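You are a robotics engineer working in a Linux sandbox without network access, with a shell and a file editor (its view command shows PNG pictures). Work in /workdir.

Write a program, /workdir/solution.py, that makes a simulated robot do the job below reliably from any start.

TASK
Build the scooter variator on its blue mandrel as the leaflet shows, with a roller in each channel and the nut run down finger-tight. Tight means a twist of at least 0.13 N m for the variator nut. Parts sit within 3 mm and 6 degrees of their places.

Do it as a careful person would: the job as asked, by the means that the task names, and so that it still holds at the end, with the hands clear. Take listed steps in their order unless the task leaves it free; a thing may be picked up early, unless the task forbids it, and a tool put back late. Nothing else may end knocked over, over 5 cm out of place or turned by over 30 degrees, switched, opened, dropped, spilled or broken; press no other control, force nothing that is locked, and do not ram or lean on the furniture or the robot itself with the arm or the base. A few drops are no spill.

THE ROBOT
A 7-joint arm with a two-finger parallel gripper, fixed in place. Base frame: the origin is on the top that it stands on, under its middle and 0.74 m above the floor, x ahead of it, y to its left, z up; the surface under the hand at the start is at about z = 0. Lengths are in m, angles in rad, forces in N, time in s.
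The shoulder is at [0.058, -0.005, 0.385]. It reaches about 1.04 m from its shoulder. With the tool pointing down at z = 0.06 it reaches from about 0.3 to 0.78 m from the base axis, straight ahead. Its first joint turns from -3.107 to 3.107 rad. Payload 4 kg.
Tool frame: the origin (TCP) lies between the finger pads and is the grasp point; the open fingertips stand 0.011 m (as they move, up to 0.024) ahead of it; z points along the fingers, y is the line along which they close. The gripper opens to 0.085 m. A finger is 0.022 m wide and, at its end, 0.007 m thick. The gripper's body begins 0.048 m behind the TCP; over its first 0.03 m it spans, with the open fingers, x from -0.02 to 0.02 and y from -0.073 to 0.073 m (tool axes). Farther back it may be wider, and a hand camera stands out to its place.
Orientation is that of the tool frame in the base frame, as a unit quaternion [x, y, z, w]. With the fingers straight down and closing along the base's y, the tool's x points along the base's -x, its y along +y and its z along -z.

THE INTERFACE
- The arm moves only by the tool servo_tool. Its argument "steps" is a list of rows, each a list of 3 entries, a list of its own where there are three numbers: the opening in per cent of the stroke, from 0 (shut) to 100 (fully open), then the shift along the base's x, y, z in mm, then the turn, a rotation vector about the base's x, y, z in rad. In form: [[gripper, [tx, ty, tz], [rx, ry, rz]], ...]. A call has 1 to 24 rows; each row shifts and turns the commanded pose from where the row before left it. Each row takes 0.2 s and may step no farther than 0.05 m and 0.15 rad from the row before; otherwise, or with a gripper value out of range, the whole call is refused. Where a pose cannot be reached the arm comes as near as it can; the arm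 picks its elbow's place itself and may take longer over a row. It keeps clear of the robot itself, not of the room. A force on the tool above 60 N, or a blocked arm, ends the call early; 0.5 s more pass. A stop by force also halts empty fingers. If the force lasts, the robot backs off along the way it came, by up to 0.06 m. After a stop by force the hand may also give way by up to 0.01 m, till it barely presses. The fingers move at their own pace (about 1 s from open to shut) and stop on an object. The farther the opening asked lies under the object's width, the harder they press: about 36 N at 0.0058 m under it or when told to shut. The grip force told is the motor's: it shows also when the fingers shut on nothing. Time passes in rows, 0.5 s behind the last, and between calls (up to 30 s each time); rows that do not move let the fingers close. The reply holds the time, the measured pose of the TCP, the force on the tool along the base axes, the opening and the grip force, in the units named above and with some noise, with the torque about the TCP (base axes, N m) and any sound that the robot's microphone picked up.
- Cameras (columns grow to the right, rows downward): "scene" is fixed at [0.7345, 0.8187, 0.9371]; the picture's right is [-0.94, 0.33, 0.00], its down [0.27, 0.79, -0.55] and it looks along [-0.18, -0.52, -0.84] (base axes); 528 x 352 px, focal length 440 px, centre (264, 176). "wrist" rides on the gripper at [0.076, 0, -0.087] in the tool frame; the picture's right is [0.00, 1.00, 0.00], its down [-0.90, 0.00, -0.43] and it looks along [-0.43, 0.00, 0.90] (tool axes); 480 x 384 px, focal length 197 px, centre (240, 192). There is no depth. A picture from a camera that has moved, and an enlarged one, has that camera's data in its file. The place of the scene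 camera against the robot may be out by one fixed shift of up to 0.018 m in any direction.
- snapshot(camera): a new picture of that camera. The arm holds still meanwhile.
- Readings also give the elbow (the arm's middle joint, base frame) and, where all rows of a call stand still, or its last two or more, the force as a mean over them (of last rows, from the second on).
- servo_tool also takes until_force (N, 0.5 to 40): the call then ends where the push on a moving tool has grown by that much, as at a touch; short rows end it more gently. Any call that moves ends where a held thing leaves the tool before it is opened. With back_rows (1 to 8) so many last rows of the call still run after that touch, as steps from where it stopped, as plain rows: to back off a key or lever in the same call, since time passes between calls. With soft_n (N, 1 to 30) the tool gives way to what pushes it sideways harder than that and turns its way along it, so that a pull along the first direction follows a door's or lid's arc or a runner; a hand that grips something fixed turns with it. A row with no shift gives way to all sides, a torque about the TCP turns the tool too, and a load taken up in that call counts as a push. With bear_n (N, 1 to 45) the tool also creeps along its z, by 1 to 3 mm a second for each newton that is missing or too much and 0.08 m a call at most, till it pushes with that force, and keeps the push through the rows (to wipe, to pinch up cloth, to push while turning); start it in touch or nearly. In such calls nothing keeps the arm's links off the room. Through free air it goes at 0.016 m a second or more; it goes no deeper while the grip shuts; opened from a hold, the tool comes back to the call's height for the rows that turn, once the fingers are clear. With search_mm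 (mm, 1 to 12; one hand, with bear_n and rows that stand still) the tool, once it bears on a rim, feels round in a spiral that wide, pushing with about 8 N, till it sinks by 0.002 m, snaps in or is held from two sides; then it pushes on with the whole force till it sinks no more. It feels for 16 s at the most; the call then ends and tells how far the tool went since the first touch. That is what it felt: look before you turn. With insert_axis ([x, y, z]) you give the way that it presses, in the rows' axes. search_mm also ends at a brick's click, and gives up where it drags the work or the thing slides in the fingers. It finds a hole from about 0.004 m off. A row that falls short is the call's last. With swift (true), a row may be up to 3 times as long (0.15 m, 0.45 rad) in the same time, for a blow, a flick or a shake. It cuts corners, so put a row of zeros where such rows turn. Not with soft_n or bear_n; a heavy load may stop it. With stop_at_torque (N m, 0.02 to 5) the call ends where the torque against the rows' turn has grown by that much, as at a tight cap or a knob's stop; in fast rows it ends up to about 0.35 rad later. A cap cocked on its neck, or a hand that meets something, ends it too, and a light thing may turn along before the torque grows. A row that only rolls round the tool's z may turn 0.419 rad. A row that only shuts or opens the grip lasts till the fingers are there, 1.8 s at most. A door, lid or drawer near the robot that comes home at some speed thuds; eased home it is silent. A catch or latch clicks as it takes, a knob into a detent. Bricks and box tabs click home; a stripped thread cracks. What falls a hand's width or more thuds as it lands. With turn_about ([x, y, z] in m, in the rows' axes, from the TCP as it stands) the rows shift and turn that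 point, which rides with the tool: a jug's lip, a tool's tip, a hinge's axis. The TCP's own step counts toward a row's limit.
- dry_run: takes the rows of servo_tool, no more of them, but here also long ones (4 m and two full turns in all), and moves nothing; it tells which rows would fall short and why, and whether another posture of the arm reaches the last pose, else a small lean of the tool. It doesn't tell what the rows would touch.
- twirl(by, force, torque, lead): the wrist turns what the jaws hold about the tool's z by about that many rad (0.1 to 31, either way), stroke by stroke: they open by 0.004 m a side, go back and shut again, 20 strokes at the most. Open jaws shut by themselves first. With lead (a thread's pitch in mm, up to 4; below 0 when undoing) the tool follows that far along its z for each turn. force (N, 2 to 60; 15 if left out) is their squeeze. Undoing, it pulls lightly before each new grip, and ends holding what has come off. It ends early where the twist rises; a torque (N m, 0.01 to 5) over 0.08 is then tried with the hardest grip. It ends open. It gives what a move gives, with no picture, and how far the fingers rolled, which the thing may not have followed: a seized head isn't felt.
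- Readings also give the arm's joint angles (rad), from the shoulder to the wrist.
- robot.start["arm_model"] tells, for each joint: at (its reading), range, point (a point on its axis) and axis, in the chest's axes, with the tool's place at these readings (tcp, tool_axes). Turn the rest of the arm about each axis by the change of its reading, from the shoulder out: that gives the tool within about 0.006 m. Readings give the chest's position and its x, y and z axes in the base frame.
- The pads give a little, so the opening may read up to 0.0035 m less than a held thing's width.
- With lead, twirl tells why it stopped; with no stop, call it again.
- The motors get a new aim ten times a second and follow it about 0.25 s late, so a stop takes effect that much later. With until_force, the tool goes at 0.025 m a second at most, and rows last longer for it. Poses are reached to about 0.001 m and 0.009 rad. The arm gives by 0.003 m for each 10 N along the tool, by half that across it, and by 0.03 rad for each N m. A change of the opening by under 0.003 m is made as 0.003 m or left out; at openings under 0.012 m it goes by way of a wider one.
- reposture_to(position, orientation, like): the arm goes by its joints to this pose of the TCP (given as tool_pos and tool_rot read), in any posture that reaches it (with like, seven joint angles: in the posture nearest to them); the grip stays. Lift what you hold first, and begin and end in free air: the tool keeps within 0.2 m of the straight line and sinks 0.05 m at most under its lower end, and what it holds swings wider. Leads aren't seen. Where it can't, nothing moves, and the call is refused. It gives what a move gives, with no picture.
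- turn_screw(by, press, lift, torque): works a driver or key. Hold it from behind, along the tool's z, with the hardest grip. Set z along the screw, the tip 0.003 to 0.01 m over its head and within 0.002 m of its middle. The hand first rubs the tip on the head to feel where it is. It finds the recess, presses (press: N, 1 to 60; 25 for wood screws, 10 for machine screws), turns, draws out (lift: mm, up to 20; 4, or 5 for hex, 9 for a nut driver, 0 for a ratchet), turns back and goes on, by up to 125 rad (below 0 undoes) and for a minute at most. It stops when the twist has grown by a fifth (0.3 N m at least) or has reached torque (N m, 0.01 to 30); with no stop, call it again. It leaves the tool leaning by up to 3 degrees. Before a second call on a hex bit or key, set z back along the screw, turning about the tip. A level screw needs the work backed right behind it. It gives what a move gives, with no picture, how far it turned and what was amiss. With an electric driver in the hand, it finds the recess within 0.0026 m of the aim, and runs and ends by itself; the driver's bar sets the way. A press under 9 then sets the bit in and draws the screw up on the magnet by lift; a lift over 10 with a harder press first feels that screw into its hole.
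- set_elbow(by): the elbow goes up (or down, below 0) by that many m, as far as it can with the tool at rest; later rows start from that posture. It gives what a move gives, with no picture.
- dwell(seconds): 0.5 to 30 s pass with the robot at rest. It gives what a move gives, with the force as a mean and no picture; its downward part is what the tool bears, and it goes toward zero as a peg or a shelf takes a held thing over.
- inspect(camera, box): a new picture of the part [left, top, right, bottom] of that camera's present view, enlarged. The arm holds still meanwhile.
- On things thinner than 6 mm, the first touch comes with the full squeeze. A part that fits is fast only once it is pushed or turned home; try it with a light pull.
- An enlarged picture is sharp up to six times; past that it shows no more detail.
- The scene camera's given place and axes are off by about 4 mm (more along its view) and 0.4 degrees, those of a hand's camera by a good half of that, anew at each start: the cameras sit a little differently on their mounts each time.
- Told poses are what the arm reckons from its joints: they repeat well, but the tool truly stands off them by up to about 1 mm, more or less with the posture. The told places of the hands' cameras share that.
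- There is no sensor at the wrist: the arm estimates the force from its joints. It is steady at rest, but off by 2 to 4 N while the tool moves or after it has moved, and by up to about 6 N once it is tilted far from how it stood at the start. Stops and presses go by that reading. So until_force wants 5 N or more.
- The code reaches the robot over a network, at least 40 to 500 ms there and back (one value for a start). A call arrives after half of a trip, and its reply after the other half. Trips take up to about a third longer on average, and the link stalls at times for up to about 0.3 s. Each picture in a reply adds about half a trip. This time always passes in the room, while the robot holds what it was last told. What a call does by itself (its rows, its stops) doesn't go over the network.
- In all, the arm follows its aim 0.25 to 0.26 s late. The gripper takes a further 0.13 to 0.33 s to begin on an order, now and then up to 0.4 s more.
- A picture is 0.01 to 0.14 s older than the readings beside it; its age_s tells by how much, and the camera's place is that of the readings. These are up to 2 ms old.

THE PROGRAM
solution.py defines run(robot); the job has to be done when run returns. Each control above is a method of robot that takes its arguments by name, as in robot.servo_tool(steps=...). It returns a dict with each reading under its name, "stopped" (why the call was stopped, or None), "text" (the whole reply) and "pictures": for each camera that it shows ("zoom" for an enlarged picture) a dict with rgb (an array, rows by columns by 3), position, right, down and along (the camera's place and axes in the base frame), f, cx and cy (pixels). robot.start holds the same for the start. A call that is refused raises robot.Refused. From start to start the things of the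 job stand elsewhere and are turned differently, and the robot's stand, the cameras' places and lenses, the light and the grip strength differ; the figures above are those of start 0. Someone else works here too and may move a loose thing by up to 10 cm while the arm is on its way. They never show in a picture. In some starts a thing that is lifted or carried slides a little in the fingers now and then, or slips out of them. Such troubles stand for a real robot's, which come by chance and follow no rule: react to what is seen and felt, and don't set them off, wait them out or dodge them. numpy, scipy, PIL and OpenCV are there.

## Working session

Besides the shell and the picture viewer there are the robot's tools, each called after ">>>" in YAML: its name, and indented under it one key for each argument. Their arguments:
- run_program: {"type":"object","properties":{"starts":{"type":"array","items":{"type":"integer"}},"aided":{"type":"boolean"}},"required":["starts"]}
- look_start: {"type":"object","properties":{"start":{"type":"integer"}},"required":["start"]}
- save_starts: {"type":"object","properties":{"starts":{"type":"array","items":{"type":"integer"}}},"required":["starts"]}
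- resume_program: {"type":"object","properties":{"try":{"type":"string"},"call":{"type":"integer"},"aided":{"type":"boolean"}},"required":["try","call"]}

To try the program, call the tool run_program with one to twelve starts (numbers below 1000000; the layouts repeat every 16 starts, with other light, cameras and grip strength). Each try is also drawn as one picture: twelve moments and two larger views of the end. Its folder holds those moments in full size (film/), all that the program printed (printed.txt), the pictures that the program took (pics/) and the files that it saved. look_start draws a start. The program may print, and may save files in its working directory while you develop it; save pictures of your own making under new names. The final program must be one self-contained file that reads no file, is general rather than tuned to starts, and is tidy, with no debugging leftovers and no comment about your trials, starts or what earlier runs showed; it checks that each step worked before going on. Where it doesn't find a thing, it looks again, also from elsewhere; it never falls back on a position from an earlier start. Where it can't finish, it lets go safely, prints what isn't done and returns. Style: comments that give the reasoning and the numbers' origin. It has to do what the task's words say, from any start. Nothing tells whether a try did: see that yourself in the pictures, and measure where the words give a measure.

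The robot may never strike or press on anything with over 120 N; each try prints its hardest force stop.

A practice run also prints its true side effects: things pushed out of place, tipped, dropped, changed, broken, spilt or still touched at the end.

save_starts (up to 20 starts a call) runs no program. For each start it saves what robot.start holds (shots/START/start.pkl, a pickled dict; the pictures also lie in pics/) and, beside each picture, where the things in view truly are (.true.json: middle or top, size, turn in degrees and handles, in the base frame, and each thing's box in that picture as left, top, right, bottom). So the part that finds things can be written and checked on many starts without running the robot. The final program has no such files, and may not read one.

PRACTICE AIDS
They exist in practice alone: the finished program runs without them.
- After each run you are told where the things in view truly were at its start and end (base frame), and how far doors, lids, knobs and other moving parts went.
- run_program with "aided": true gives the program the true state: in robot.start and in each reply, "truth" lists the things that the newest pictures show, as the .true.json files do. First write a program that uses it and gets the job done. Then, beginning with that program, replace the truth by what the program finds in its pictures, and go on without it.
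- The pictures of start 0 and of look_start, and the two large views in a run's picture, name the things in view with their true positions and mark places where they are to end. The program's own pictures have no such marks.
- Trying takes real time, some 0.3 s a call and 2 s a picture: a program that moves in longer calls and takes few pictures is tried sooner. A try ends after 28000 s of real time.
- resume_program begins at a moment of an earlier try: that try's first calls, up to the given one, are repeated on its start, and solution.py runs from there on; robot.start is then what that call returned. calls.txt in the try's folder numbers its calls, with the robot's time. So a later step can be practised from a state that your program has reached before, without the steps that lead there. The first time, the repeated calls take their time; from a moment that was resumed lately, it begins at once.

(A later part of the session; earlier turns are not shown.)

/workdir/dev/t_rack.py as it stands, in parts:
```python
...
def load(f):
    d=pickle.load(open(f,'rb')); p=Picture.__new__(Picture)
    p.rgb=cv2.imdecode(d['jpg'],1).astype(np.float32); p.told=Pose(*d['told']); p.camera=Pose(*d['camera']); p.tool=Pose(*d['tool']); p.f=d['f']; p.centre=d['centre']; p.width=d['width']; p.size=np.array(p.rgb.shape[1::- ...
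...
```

View /workdir/pics/verify_061_rollers.png

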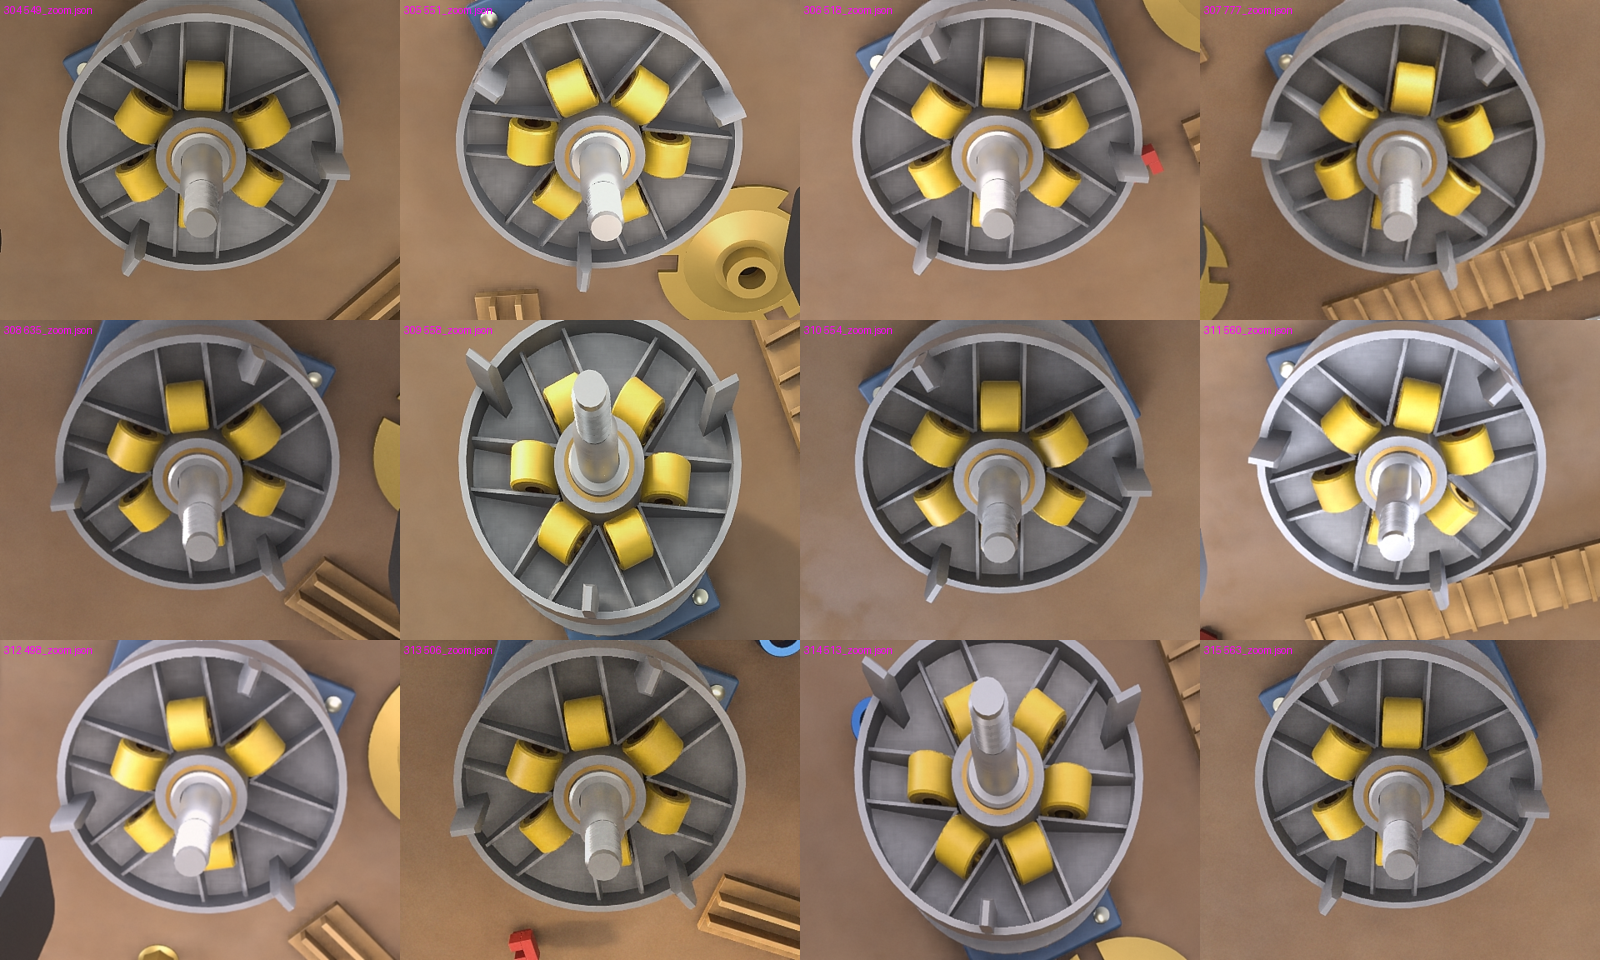

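View /workdir/pics/verify_061_nuts.png

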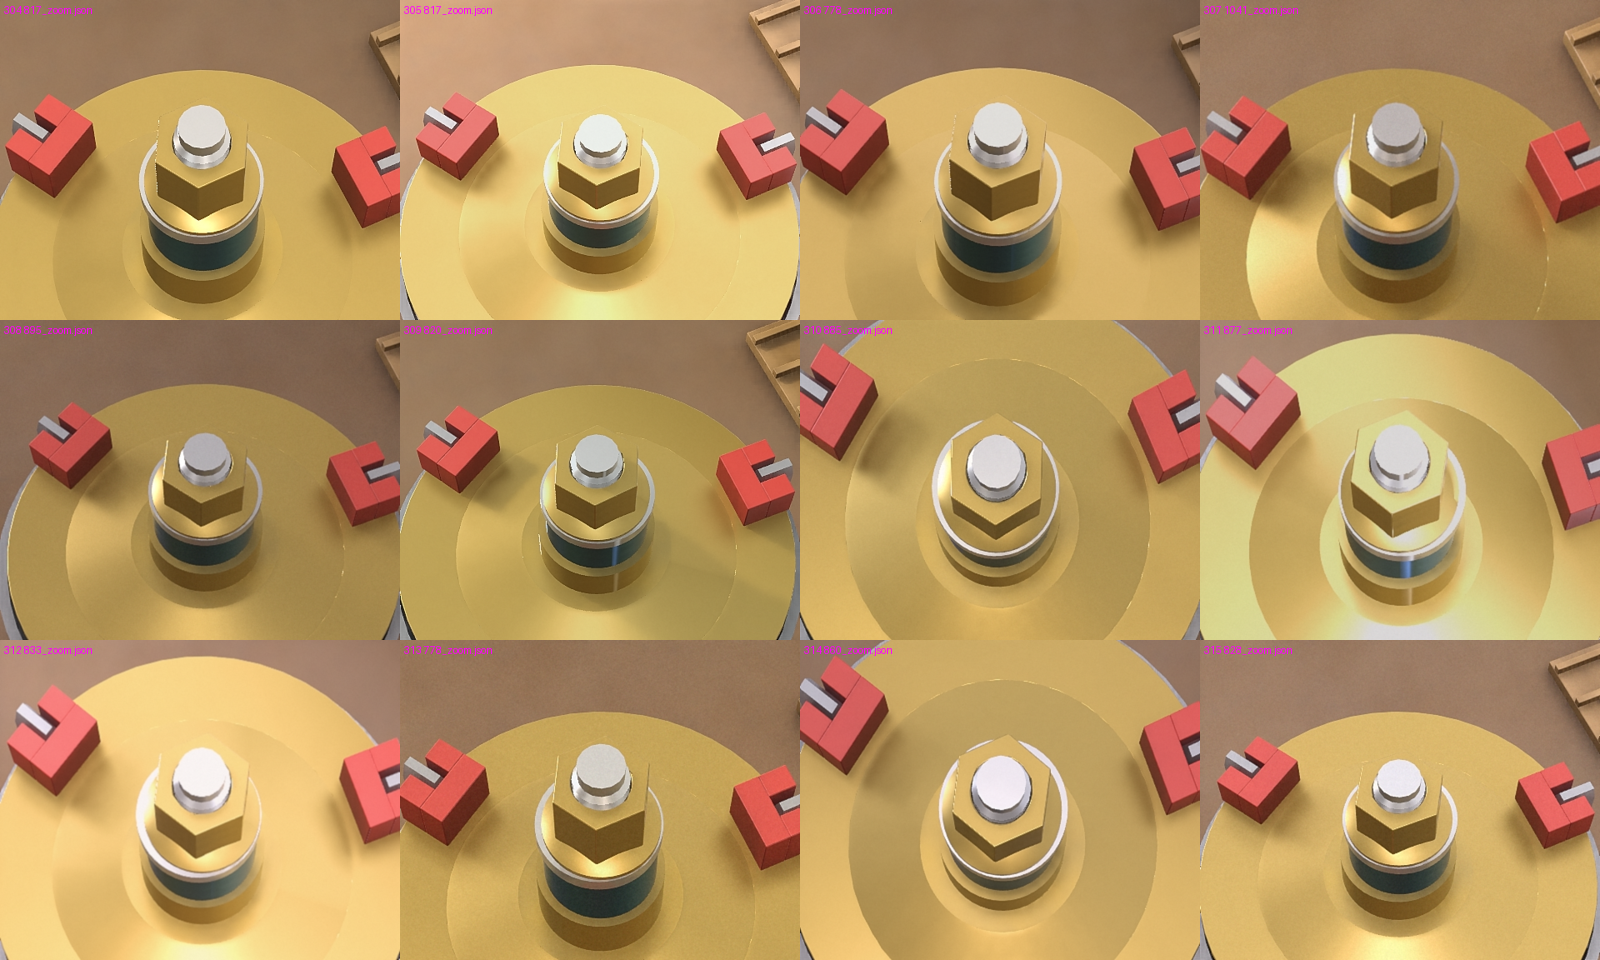

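```bash
cd /workdir && python - <<'EOF'
import glob, json, numpy as np
from PIL import Image, ImageDraw
num = lambda f: int(f.split('/')[-1].split('_')[0])
rows=[]
for s,(x,y),lo,hi in ((310,(.492,.145),490,600),(312,(.245,.5),492,580)):
    ts=[]
    for f in sorted(glob.glob(f'runs/061_start{s}/pics/*_zoom.json'), key=num):
        if lo<=num(f)<=hi:
            j=json.load(open(f)); d=np.array([x,y,.095])-j['position']; z=d@j['along']
            u=j['cx']+j['f']*(d@j['right'])/z; v=j['cy']+j['f']*(d@j['down'])/z
            if z>0 and 140<u<340 and 100<v<290 and 0.116*j['f']/z<520:
                t=Image.open(f[:-5]+'.png').convert('RGB').resize((320,256)); ImageDraw.Draw(t).text((4,4),f'{s} {num(f)}',fill='magenta'); ts.append(np.array(t))
    print(s,len(ts)); ts=ts[-5:]; ts+=[np.zeros_like(ts[0])]*(5-len(ts)); rows.append(np.hstack(ts))
Image.fromarray(np.vstack(rows)).save('pics/verify_061_more.png')
EOF
```

```text
310 6
312 7
```

View /workdir/pics/verify_061_more.png

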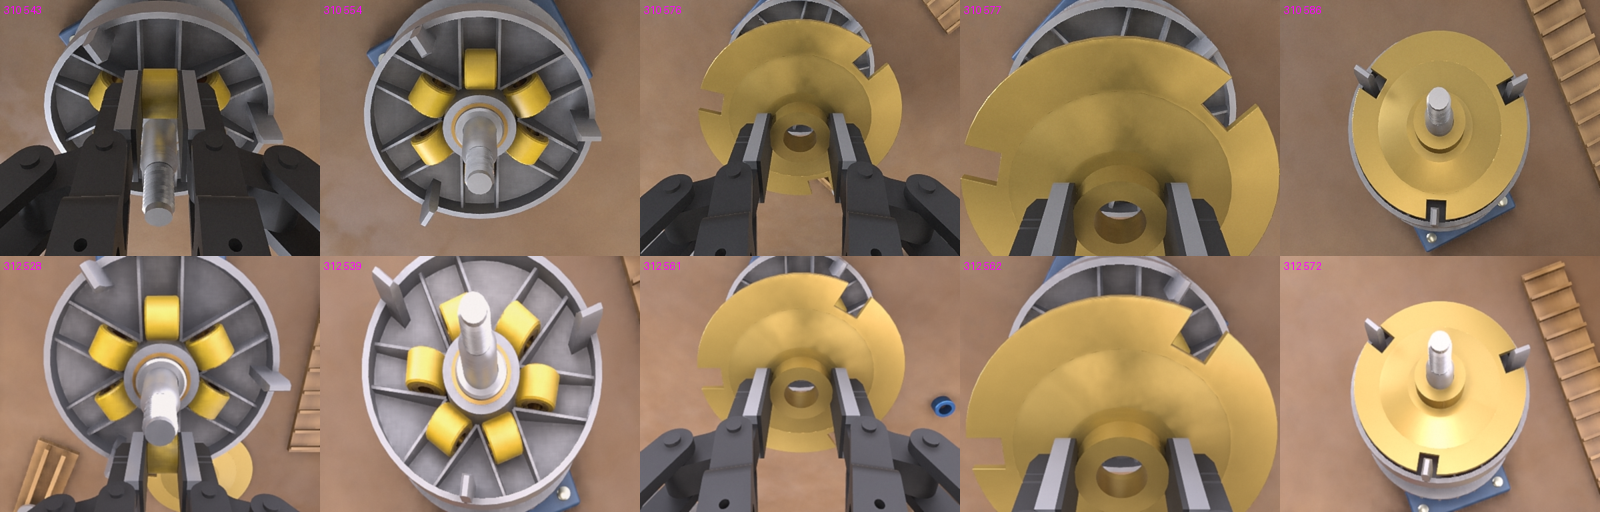

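```bash
cd /workdir && python - <<'EOF'
import glob, numpy as np
from PIL import Image, ImageDraw
ts=[]
for n in (459,495,554):
    f=glob.glob(f'runs/061_start310/pics/{n}_zoom.png')[0]
    t=Image.open(f).convert('RGB'); ImageDraw.Draw(t).text((4,4),f'310 {n}',fill='magenta'); ts.append(np.array(t))
Image.fromarray(np.hstack(ts)).save('pics/verify_061_310.png')
EOF
cmp solution.py runs/061_start310/solution.py && echo same-file; sed -n 1,60p solution.py; grep -n -i 'start [0-9]\|run [0-9]\|trial\|earlier\|debug' solution.py
```

```text
same-file
"""Builds the scooter variator on its mandrel, in the order of the leaflet.

The hand camera maps the bench and is calibrated on the mandrel. Each part is then found by
fitting its edges in close-ups, gripped, measured again in the fingers, lowered under a force
guard and checked in its place. A part that was moved, slid or fell is looked for and taken again.

Lengths are in m and angles in rad; part drawings are in mm. A part's frame has its origin in
the middle of its underside. The sizes were measured in enlarged pictures from several sides.
"""
import itertools
from contextlib import suppress
from functools import cache, cached_property, partial

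import cv2
import numpy as np
from scipy import ndimage
from scipy.optimize import least_squares
from scipy.spatial.transform import Rotation

MM = 1e-3
DEG = np.pi / 180
UP = np.array([0.0, 0.0, 1.0])
LEVEL = np.array([1.0, 1.0, 0.0])      # as a factor, leaves a vector's level part


class Setback(Exception):
    """A step did not work out; the part is looked for and the step is tried again."""


class GiveUp(Exception):
    """The job can't be finished."""


# ---------------------------------------------------------------------------------------------
# Geometry
# ---------------------------------------------------------------------------------------------

def wrap(angle, period=2 * np.pi):
    return (angle + period / 2) % period - period / 2


def heading(angle):
    return np.array([np.cos(angle), np.sin(angle), 0.0])


def bearing(vector):
    return float(np.arctan2(vector[1], vector[0]))


def unit(vectors):
    return vectors / np.maximum(np.linalg.norm(vectors, axis=-1, keepdims=True), 1e-12)


def turn(rotvec):
    return Rotation.from_rotvec(rotvec).as_matrix()


def flat_distance(a, b):
    return float(np.hypot(a[0] - b[0], a[1] - b[1]))
```

View /workdir/pics/verify_061_310.png

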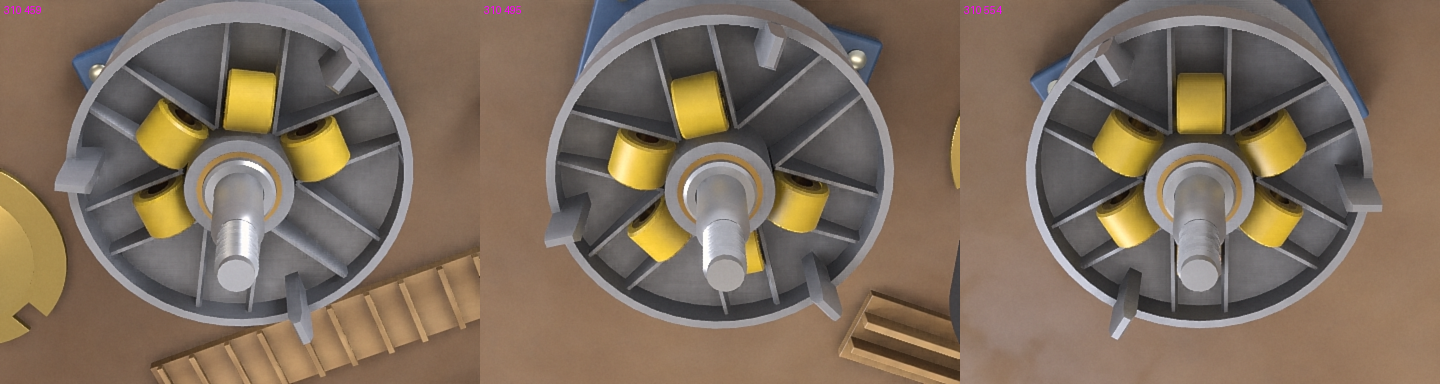

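View /workdir/runs/061_start310/film.png

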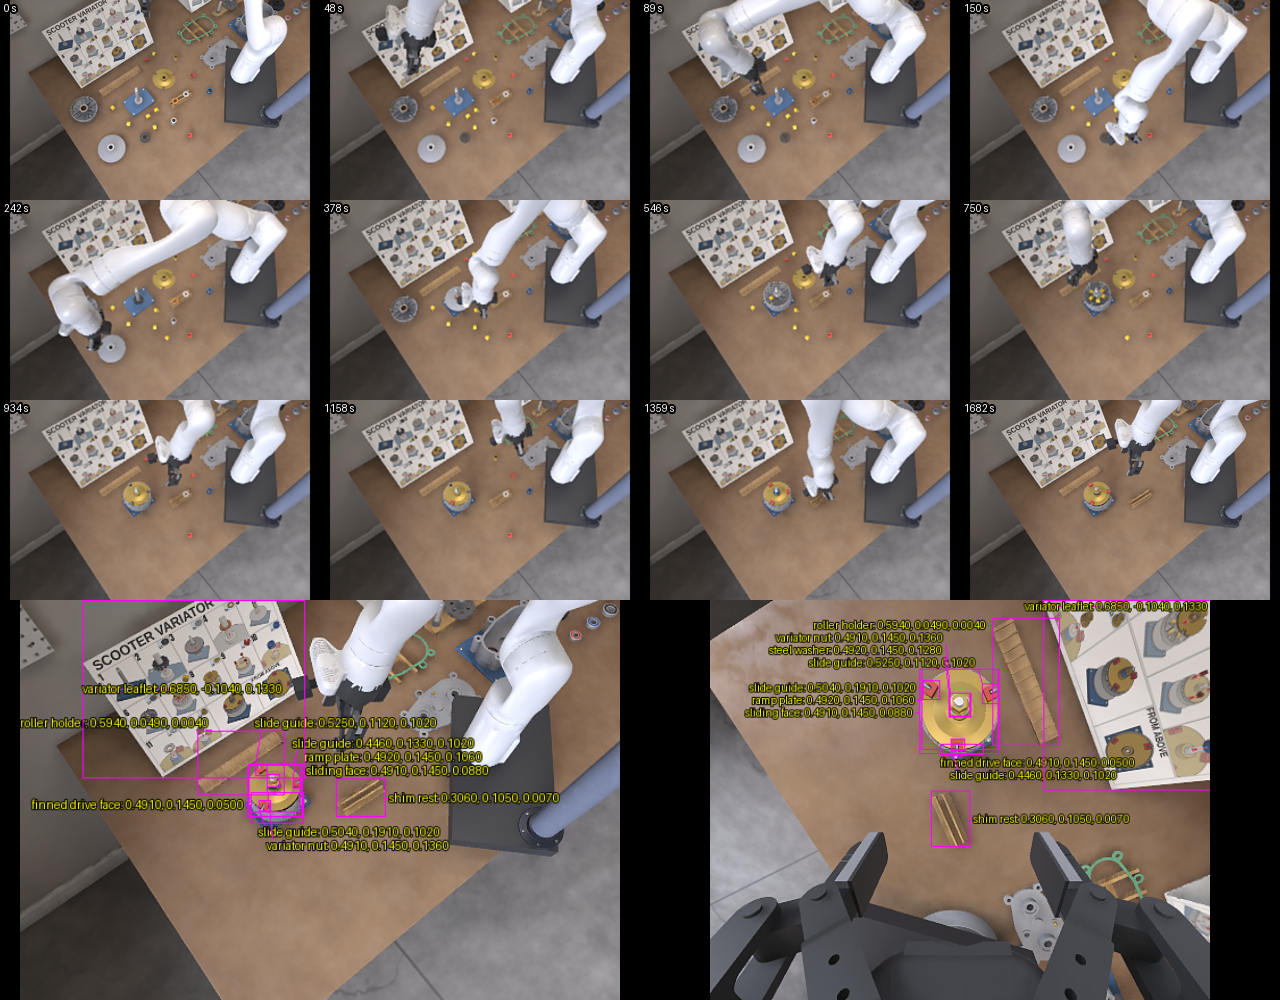

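>>> run_program:
  starts: [316,317,318,319]

```text
start 316: the program ran to its end; ended at 1395 s after 727 calls; force stops 0; side effects: none; picture: runs/062_start316/film.png
truly, at the start (base frame, m): starter dog middle [0.095, 0.624, 0.005], turned 75.0 degrees; finned drive face middle [0.233, 0.798, 0.016], turned -92.0 degrees; copper shim middle [0.198, 0.409, 0.015], turned -84.0 degrees; long drive boss middle [0.116, 0.707, 0.018], turned 158.0 degrees; sliding face middle [0.408, 0.774, 0.021], turned -112.0 degrees; roller weight middle [0.457, 0.402, 0.01], turned 52.0 degrees; roller weight middle [0.177, 0.601, 0.01], turned -18.0 degrees; roller weight middle [0.445, 0.479, 0.015], turned -2.0 degrees; roller weight middle [0.359, 0.599, 0.01], turned -142.0 degrees; roller weight middle [0.247, 0.222, 0.01], turned -138.0 degrees; roller weight middle [0.198, 0.558, 0.01], turned 24.0 degrees; ramp plate middle [0.325, 0.395, 0.009], turned -125.0 degrees; slide guide middle [0.117, 0.346, 0.008], turned 145.0 degrees; slide guide middle [0.107, 0.409, 0.008], turned -146.0 degrees; slide guide middle [0.378, 0.247, 0.008], turned -54.0 degrees; spacer collar middle [0.308, 0.277, 0.006], turned -163.0 degrees
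truly, at the end (base frame, m): finned drive face middle [0.295, 0.55, 0.05], turned -113.0 degrees; sliding face middle [0.295, 0.55, 0.088], turned -90.0 degrees; ramp plate middle [0.294, 0.55, 0.106], turned -90.0 degrees; slide guide middle [0.342, 0.551, 0.102], turned 0.0 degrees; slide guide middle [0.271, 0.591, 0.102], turned 120.0 degrees; slide guide middle [0.271, 0.51, 0.102], turned -120.0 degrees; spacer collar middle [0.295, 0.55, 0.121], turned -136.0 degrees; steel washer middle [0.294, 0.55, 0.128], turned -106.0 degrees; variator nut middle [0.295, 0.55, 0.136], turned 124.0 degrees; shim rest middle [0.201, 0.379, 0.007], turned -84.0 degrees; roller holder middle [0.435, 0.555, 0.004], turned -90.0 degrees
The variator is built and its nut is tight.

start 317: the program ran to its end; ended at 1810 s after 871 calls; force stops 0; side effects: none; picture: runs/062_start317/film.png
truly, at the start (base frame, m): starter dog middle [0.114, 0.582, 0.005], turned -98.0 degrees; finned drive face middle [0.155, 0.821, 0.016], turned -65.0 degrees; copper shim middle [0.16, 0.474, 0.015], turned -98.0 degrees; long drive boss middle [0.272, 0.699, 0.018], turned 33.0 degrees; sliding face middle [0.366, 0.817, 0.021], turned -78.0 degrees; roller weight middle [0.381, 0.716, 0.01], turned 112.0 degrees; roller weight middle [0.468, 0.632, 0.01], turned 143.0 degrees; roller weight middle [0.355, 0.61, 0.01], turned -36.0 degrees; roller weight middle [0.373, 0.258, 0.01], turned -154.0 degrees; roller weight middle [0.454, 0.338, 0.01], turned -27.0 degrees; roller weight middle [0.399, 0.607, 0.01], turned -38.0 degrees; ramp plate middle [0.315, 0.446, 0.009], turned -156.0 degrees; slide guide middle [0.478, 0.281, 0.008], turned 139.0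 degrees; slide guide middle [0.273, 0.295, 0.008], turned 74.0 degrees; slide guide middle [0.314, 0.333, 0.008], turned 160.0 degrees; spacer collar middle [0.396, 0.318, 0.006], turned -56.0 degrees
truly, at the end (base frame, m): finned drive face middle [0.295, 0.6, 0.05], turned -83.0 degrees; sliding face middle [0.295, 0.6, 0.088], turned -91.0 degrees; ramp plate middle [0.295, 0.6, 0.106], turned -91.0 degrees; slide guide middle [0.27, 0.559, 0.102], turned -121.0 degrees; slide guide middle [0.272, 0.641, 0.102], turned 119.0 degrees; slide guide middle [0.342, 0.599, 0.102], turned -1.0 degrees; spacer collar middle [0.295, 0.6, 0.121], turned -33.0 degrees; steel washer middle [0.295, 0.601, 0.128], turned -118.0 degrees; variator nut middle [0.295, 0.6, 0.136], turned 4.0 degrees; shim rest middle [0.156, 0.444, 0.007], turned -98.0 degrees; roller holder middle [0.431, 0.601, 0.004], turned -90.0 degrees; variator leaflet middle [0.599, 0.536, 0.133], turned -92.0 degrees
roller: the fingers met something
The variator is built and its nut is tight.

start 318: the program ran to its end; ended at 1487 s after 794 calls; force stops 0; side effects: none; picture: runs/062_start318/film.png
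truly, at the start (base frame, m): starter dog middle [0.168, 0.609, 0.005], turned -100.0 degrees; finned drive face middle [0.111, 0.795, 0.016], turned 137.0 degrees; copper shim middle [0.136, 0.51, 0.015], turned -85.0 degrees; long drive boss middle [0.379, 0.598, 0.018], turned 5.0 degrees; sliding face middle [0.386, 0.751, 0.021], turned -92.0 degrees; roller weight middle [0.271, 0.625, 0.01], turned 75.0 degrees; roller weight middle [0.232, 0.577, 0.01], turned 125.0 degrees; roller weight middle [0.38, 0.247, 0.01], turned -30.0 degrees; roller weight middle [0.052, 0.531, 0.01], turned -16.0 degrees; roller weight middle [0.333, 0.263, 0.01], turned -7.0 degrees; roller weight middle [0.212, 0.495, 0.01], turned 129.0 degrees; ramp plate middle [0.325, 0.395, 0.009], turned -125.0 degrees; slide guide middle [0.48, 0.428, 0.008], turned -146.0 degrees; slide guide middle [0.21, 0.311, 0.008], turned -179.0 degrees; slide guide middle [0.458, 0.355, 0.008], turned 79.0 degrees; spacer collar middle [0.491, 0.642, 0.006], turned 172.0 degrees
truly, at the end (base frame, m): finned drive face middle [0.295, 0.55, 0.05], turned 115.0 degrees; sliding face middle [0.295, 0.551, 0.088], turned -89.0 degrees; ramp plate middle [0.295, 0.55, 0.106], turned -89.0 degrees; slide guide middle [0.272, 0.509, 0.102], turned -119.0 degrees; slide guide middle [0.271, 0.591, 0.102], turned 121.0 degrees; slide guide middle [0.342, 0.551, 0.102], turned 1.0 degrees; spacer collar middle [0.295, 0.55, 0.121], turned 61.0 degrees; steel washer middle [0.295, 0.551, 0.128], turned -104.0 degrees; variator nut middle [0.295, 0.55, 0.136], turned -119.0 degrees; shim rest middle [0.139, 0.48, 0.007], turned -85.0 degrees; roller holder middle [0.435, 0.555, 0.004], turned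 -90.0 degrees; variator leaflet middle [0.623, 0.5, 0.133], turned -89.0 degrees
The variator is built and its nut is tight.

start 319: the program ran to its end; ended at 1604 s after 843 calls; force stops 0; side effects: none; picture: runs/062_start319/film.png
truly, at the start (base frame, m): starter dog middle [0.554, 0.242, 0.005], turned -36.0 degrees; finned drive face middle [0.548, 0.404, 0.016], turned 152.0 degrees; copper shim middle [0.336, 0.225, 0.015], turned -120.0 degrees; long drive boss middle [0.455, -0.025, 0.018], turned 134.0 degrees; sliding face middle [0.729, 0.269, 0.021], turned -128.0 degrees; roller weight middle [0.393, 0.106, 0.01], turned -49.0 degrees; roller weight middle [0.403, 0.04, 0.01], turned -6.0 degrees; roller weight middle [0.622, 0.0, 0.01], turned -142.0 degrees; roller weight middle [0.522, -0.025, 0.008], turned -20.0 degrees; roller weight middle [0.302, 0.05, 0.01], turned 130.0 degrees; roller weight middle [0.403, 0.187, 0.01], turned 36.0 degrees; ramp plate middle [0.428, 0.284, 0.009], turned 47.0 degrees; slide guide middle [0.285, 0.098, 0.008], turned -37.0 degrees; slide guide middle [0.282, -0.015, 0.008], turned 18.0 degrees; slide guide middle [0.406, -0.045, 0.008], turned -37.0 degrees; spacer collar middle [0.246, -0.075, 0.006], turned -20.0 degrees
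truly, at the end (base frame, m): finned drive face middle [0.491, 0.145, 0.05], turned -176.0 degrees; sliding face middle [0.492, 0.145, 0.088], turned -16.0 degrees; ramp plate middle [0.492, 0.145, 0.106], turned -17.0 degrees; slide guide middle [0.505, 0.191, 0.102], turned 73.0 degrees; slide guide middle [0.446, 0.134, 0.102], turned -166.0 degrees; slide guide middle [0.524, 0.111, 0.102], turned -47.0 degrees; spacer collar middle [0.491, 0.145, 0.121], turned -37.0 degrees; steel washer middle [0.491, 0.145, 0.128], turned -152.0 degrees; variator nut middle [0.491, 0.145, 0.136], turned 16.0 degrees; shim rest middle [0.321, 0.198, 0.007], turned -120.0 degrees; roller holder middle [0.603, 0.079, 0.004], turned -138.0 degrees; variator leaflet middle [0.708, -0.1, 0.133], turned -134.0 degrees
The variator is built and its nut is tight.
```

```bash
cd /workdir; cmp solution.py dev/final_v3.py && cmp solution.py runs/062_start319/solution.py && echo same-file; python dev/verify3.py 062 316 317 318 319 && python - <<'EOF'
import numpy as np
from PIL import Image
Image.fromarray(np.vstack([np.array(Image.open(f'pics/verify_062_{n}.png')) for n in ('rollers','nuts')])).save('pics/verify_062.png')
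EOF
grep -H . runs/06[12]_start*/printed.txt | grep -v 'is built'
```

```text
same-file
316 [445, 481, 488, 522] 522
317 [561, 598, 634, 740] 634
318 [487, 521, 582] 582
319 [588, 627] 627
runs/061_start304/printed.txt:roller: it isn't where it was
runs/061_start307/printed.txt:finned drive face: it isn't where it was
runs/061_start307/printed.txt:drive boss: it slipped out
runs/061_start310/printed.txt:roller: it slipped out
runs/061_start310/printed.txt:slide guide: it slipped out
runs/061_start312/printed.txt:slide guide: held like this, it can't be led into its place
runs/061_start314/printed.txt:ramp plate: it slipped out
runs/061_start314/printed.txt:spacer collar: it slipped out
runs/062_start317/printed.txt:roller: the fingers met something
```

View /workdir/pics/verify_062.png

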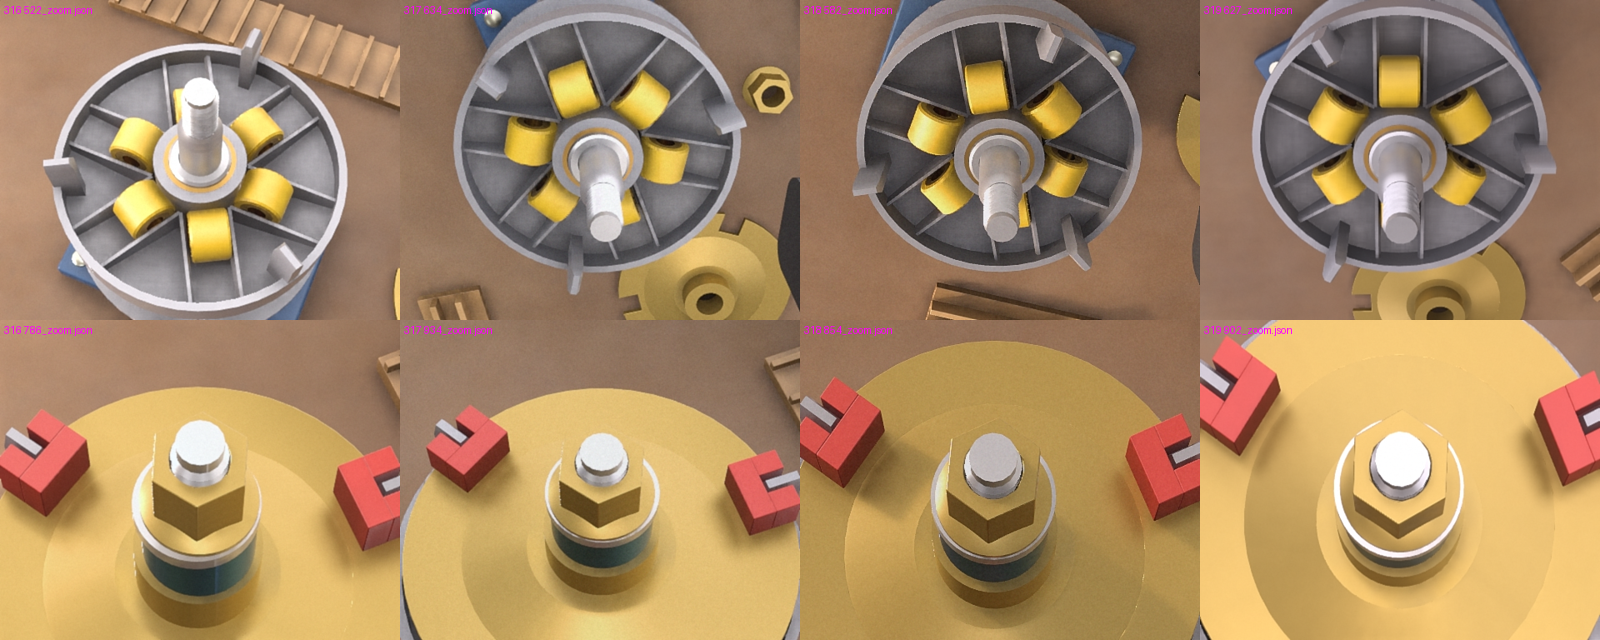

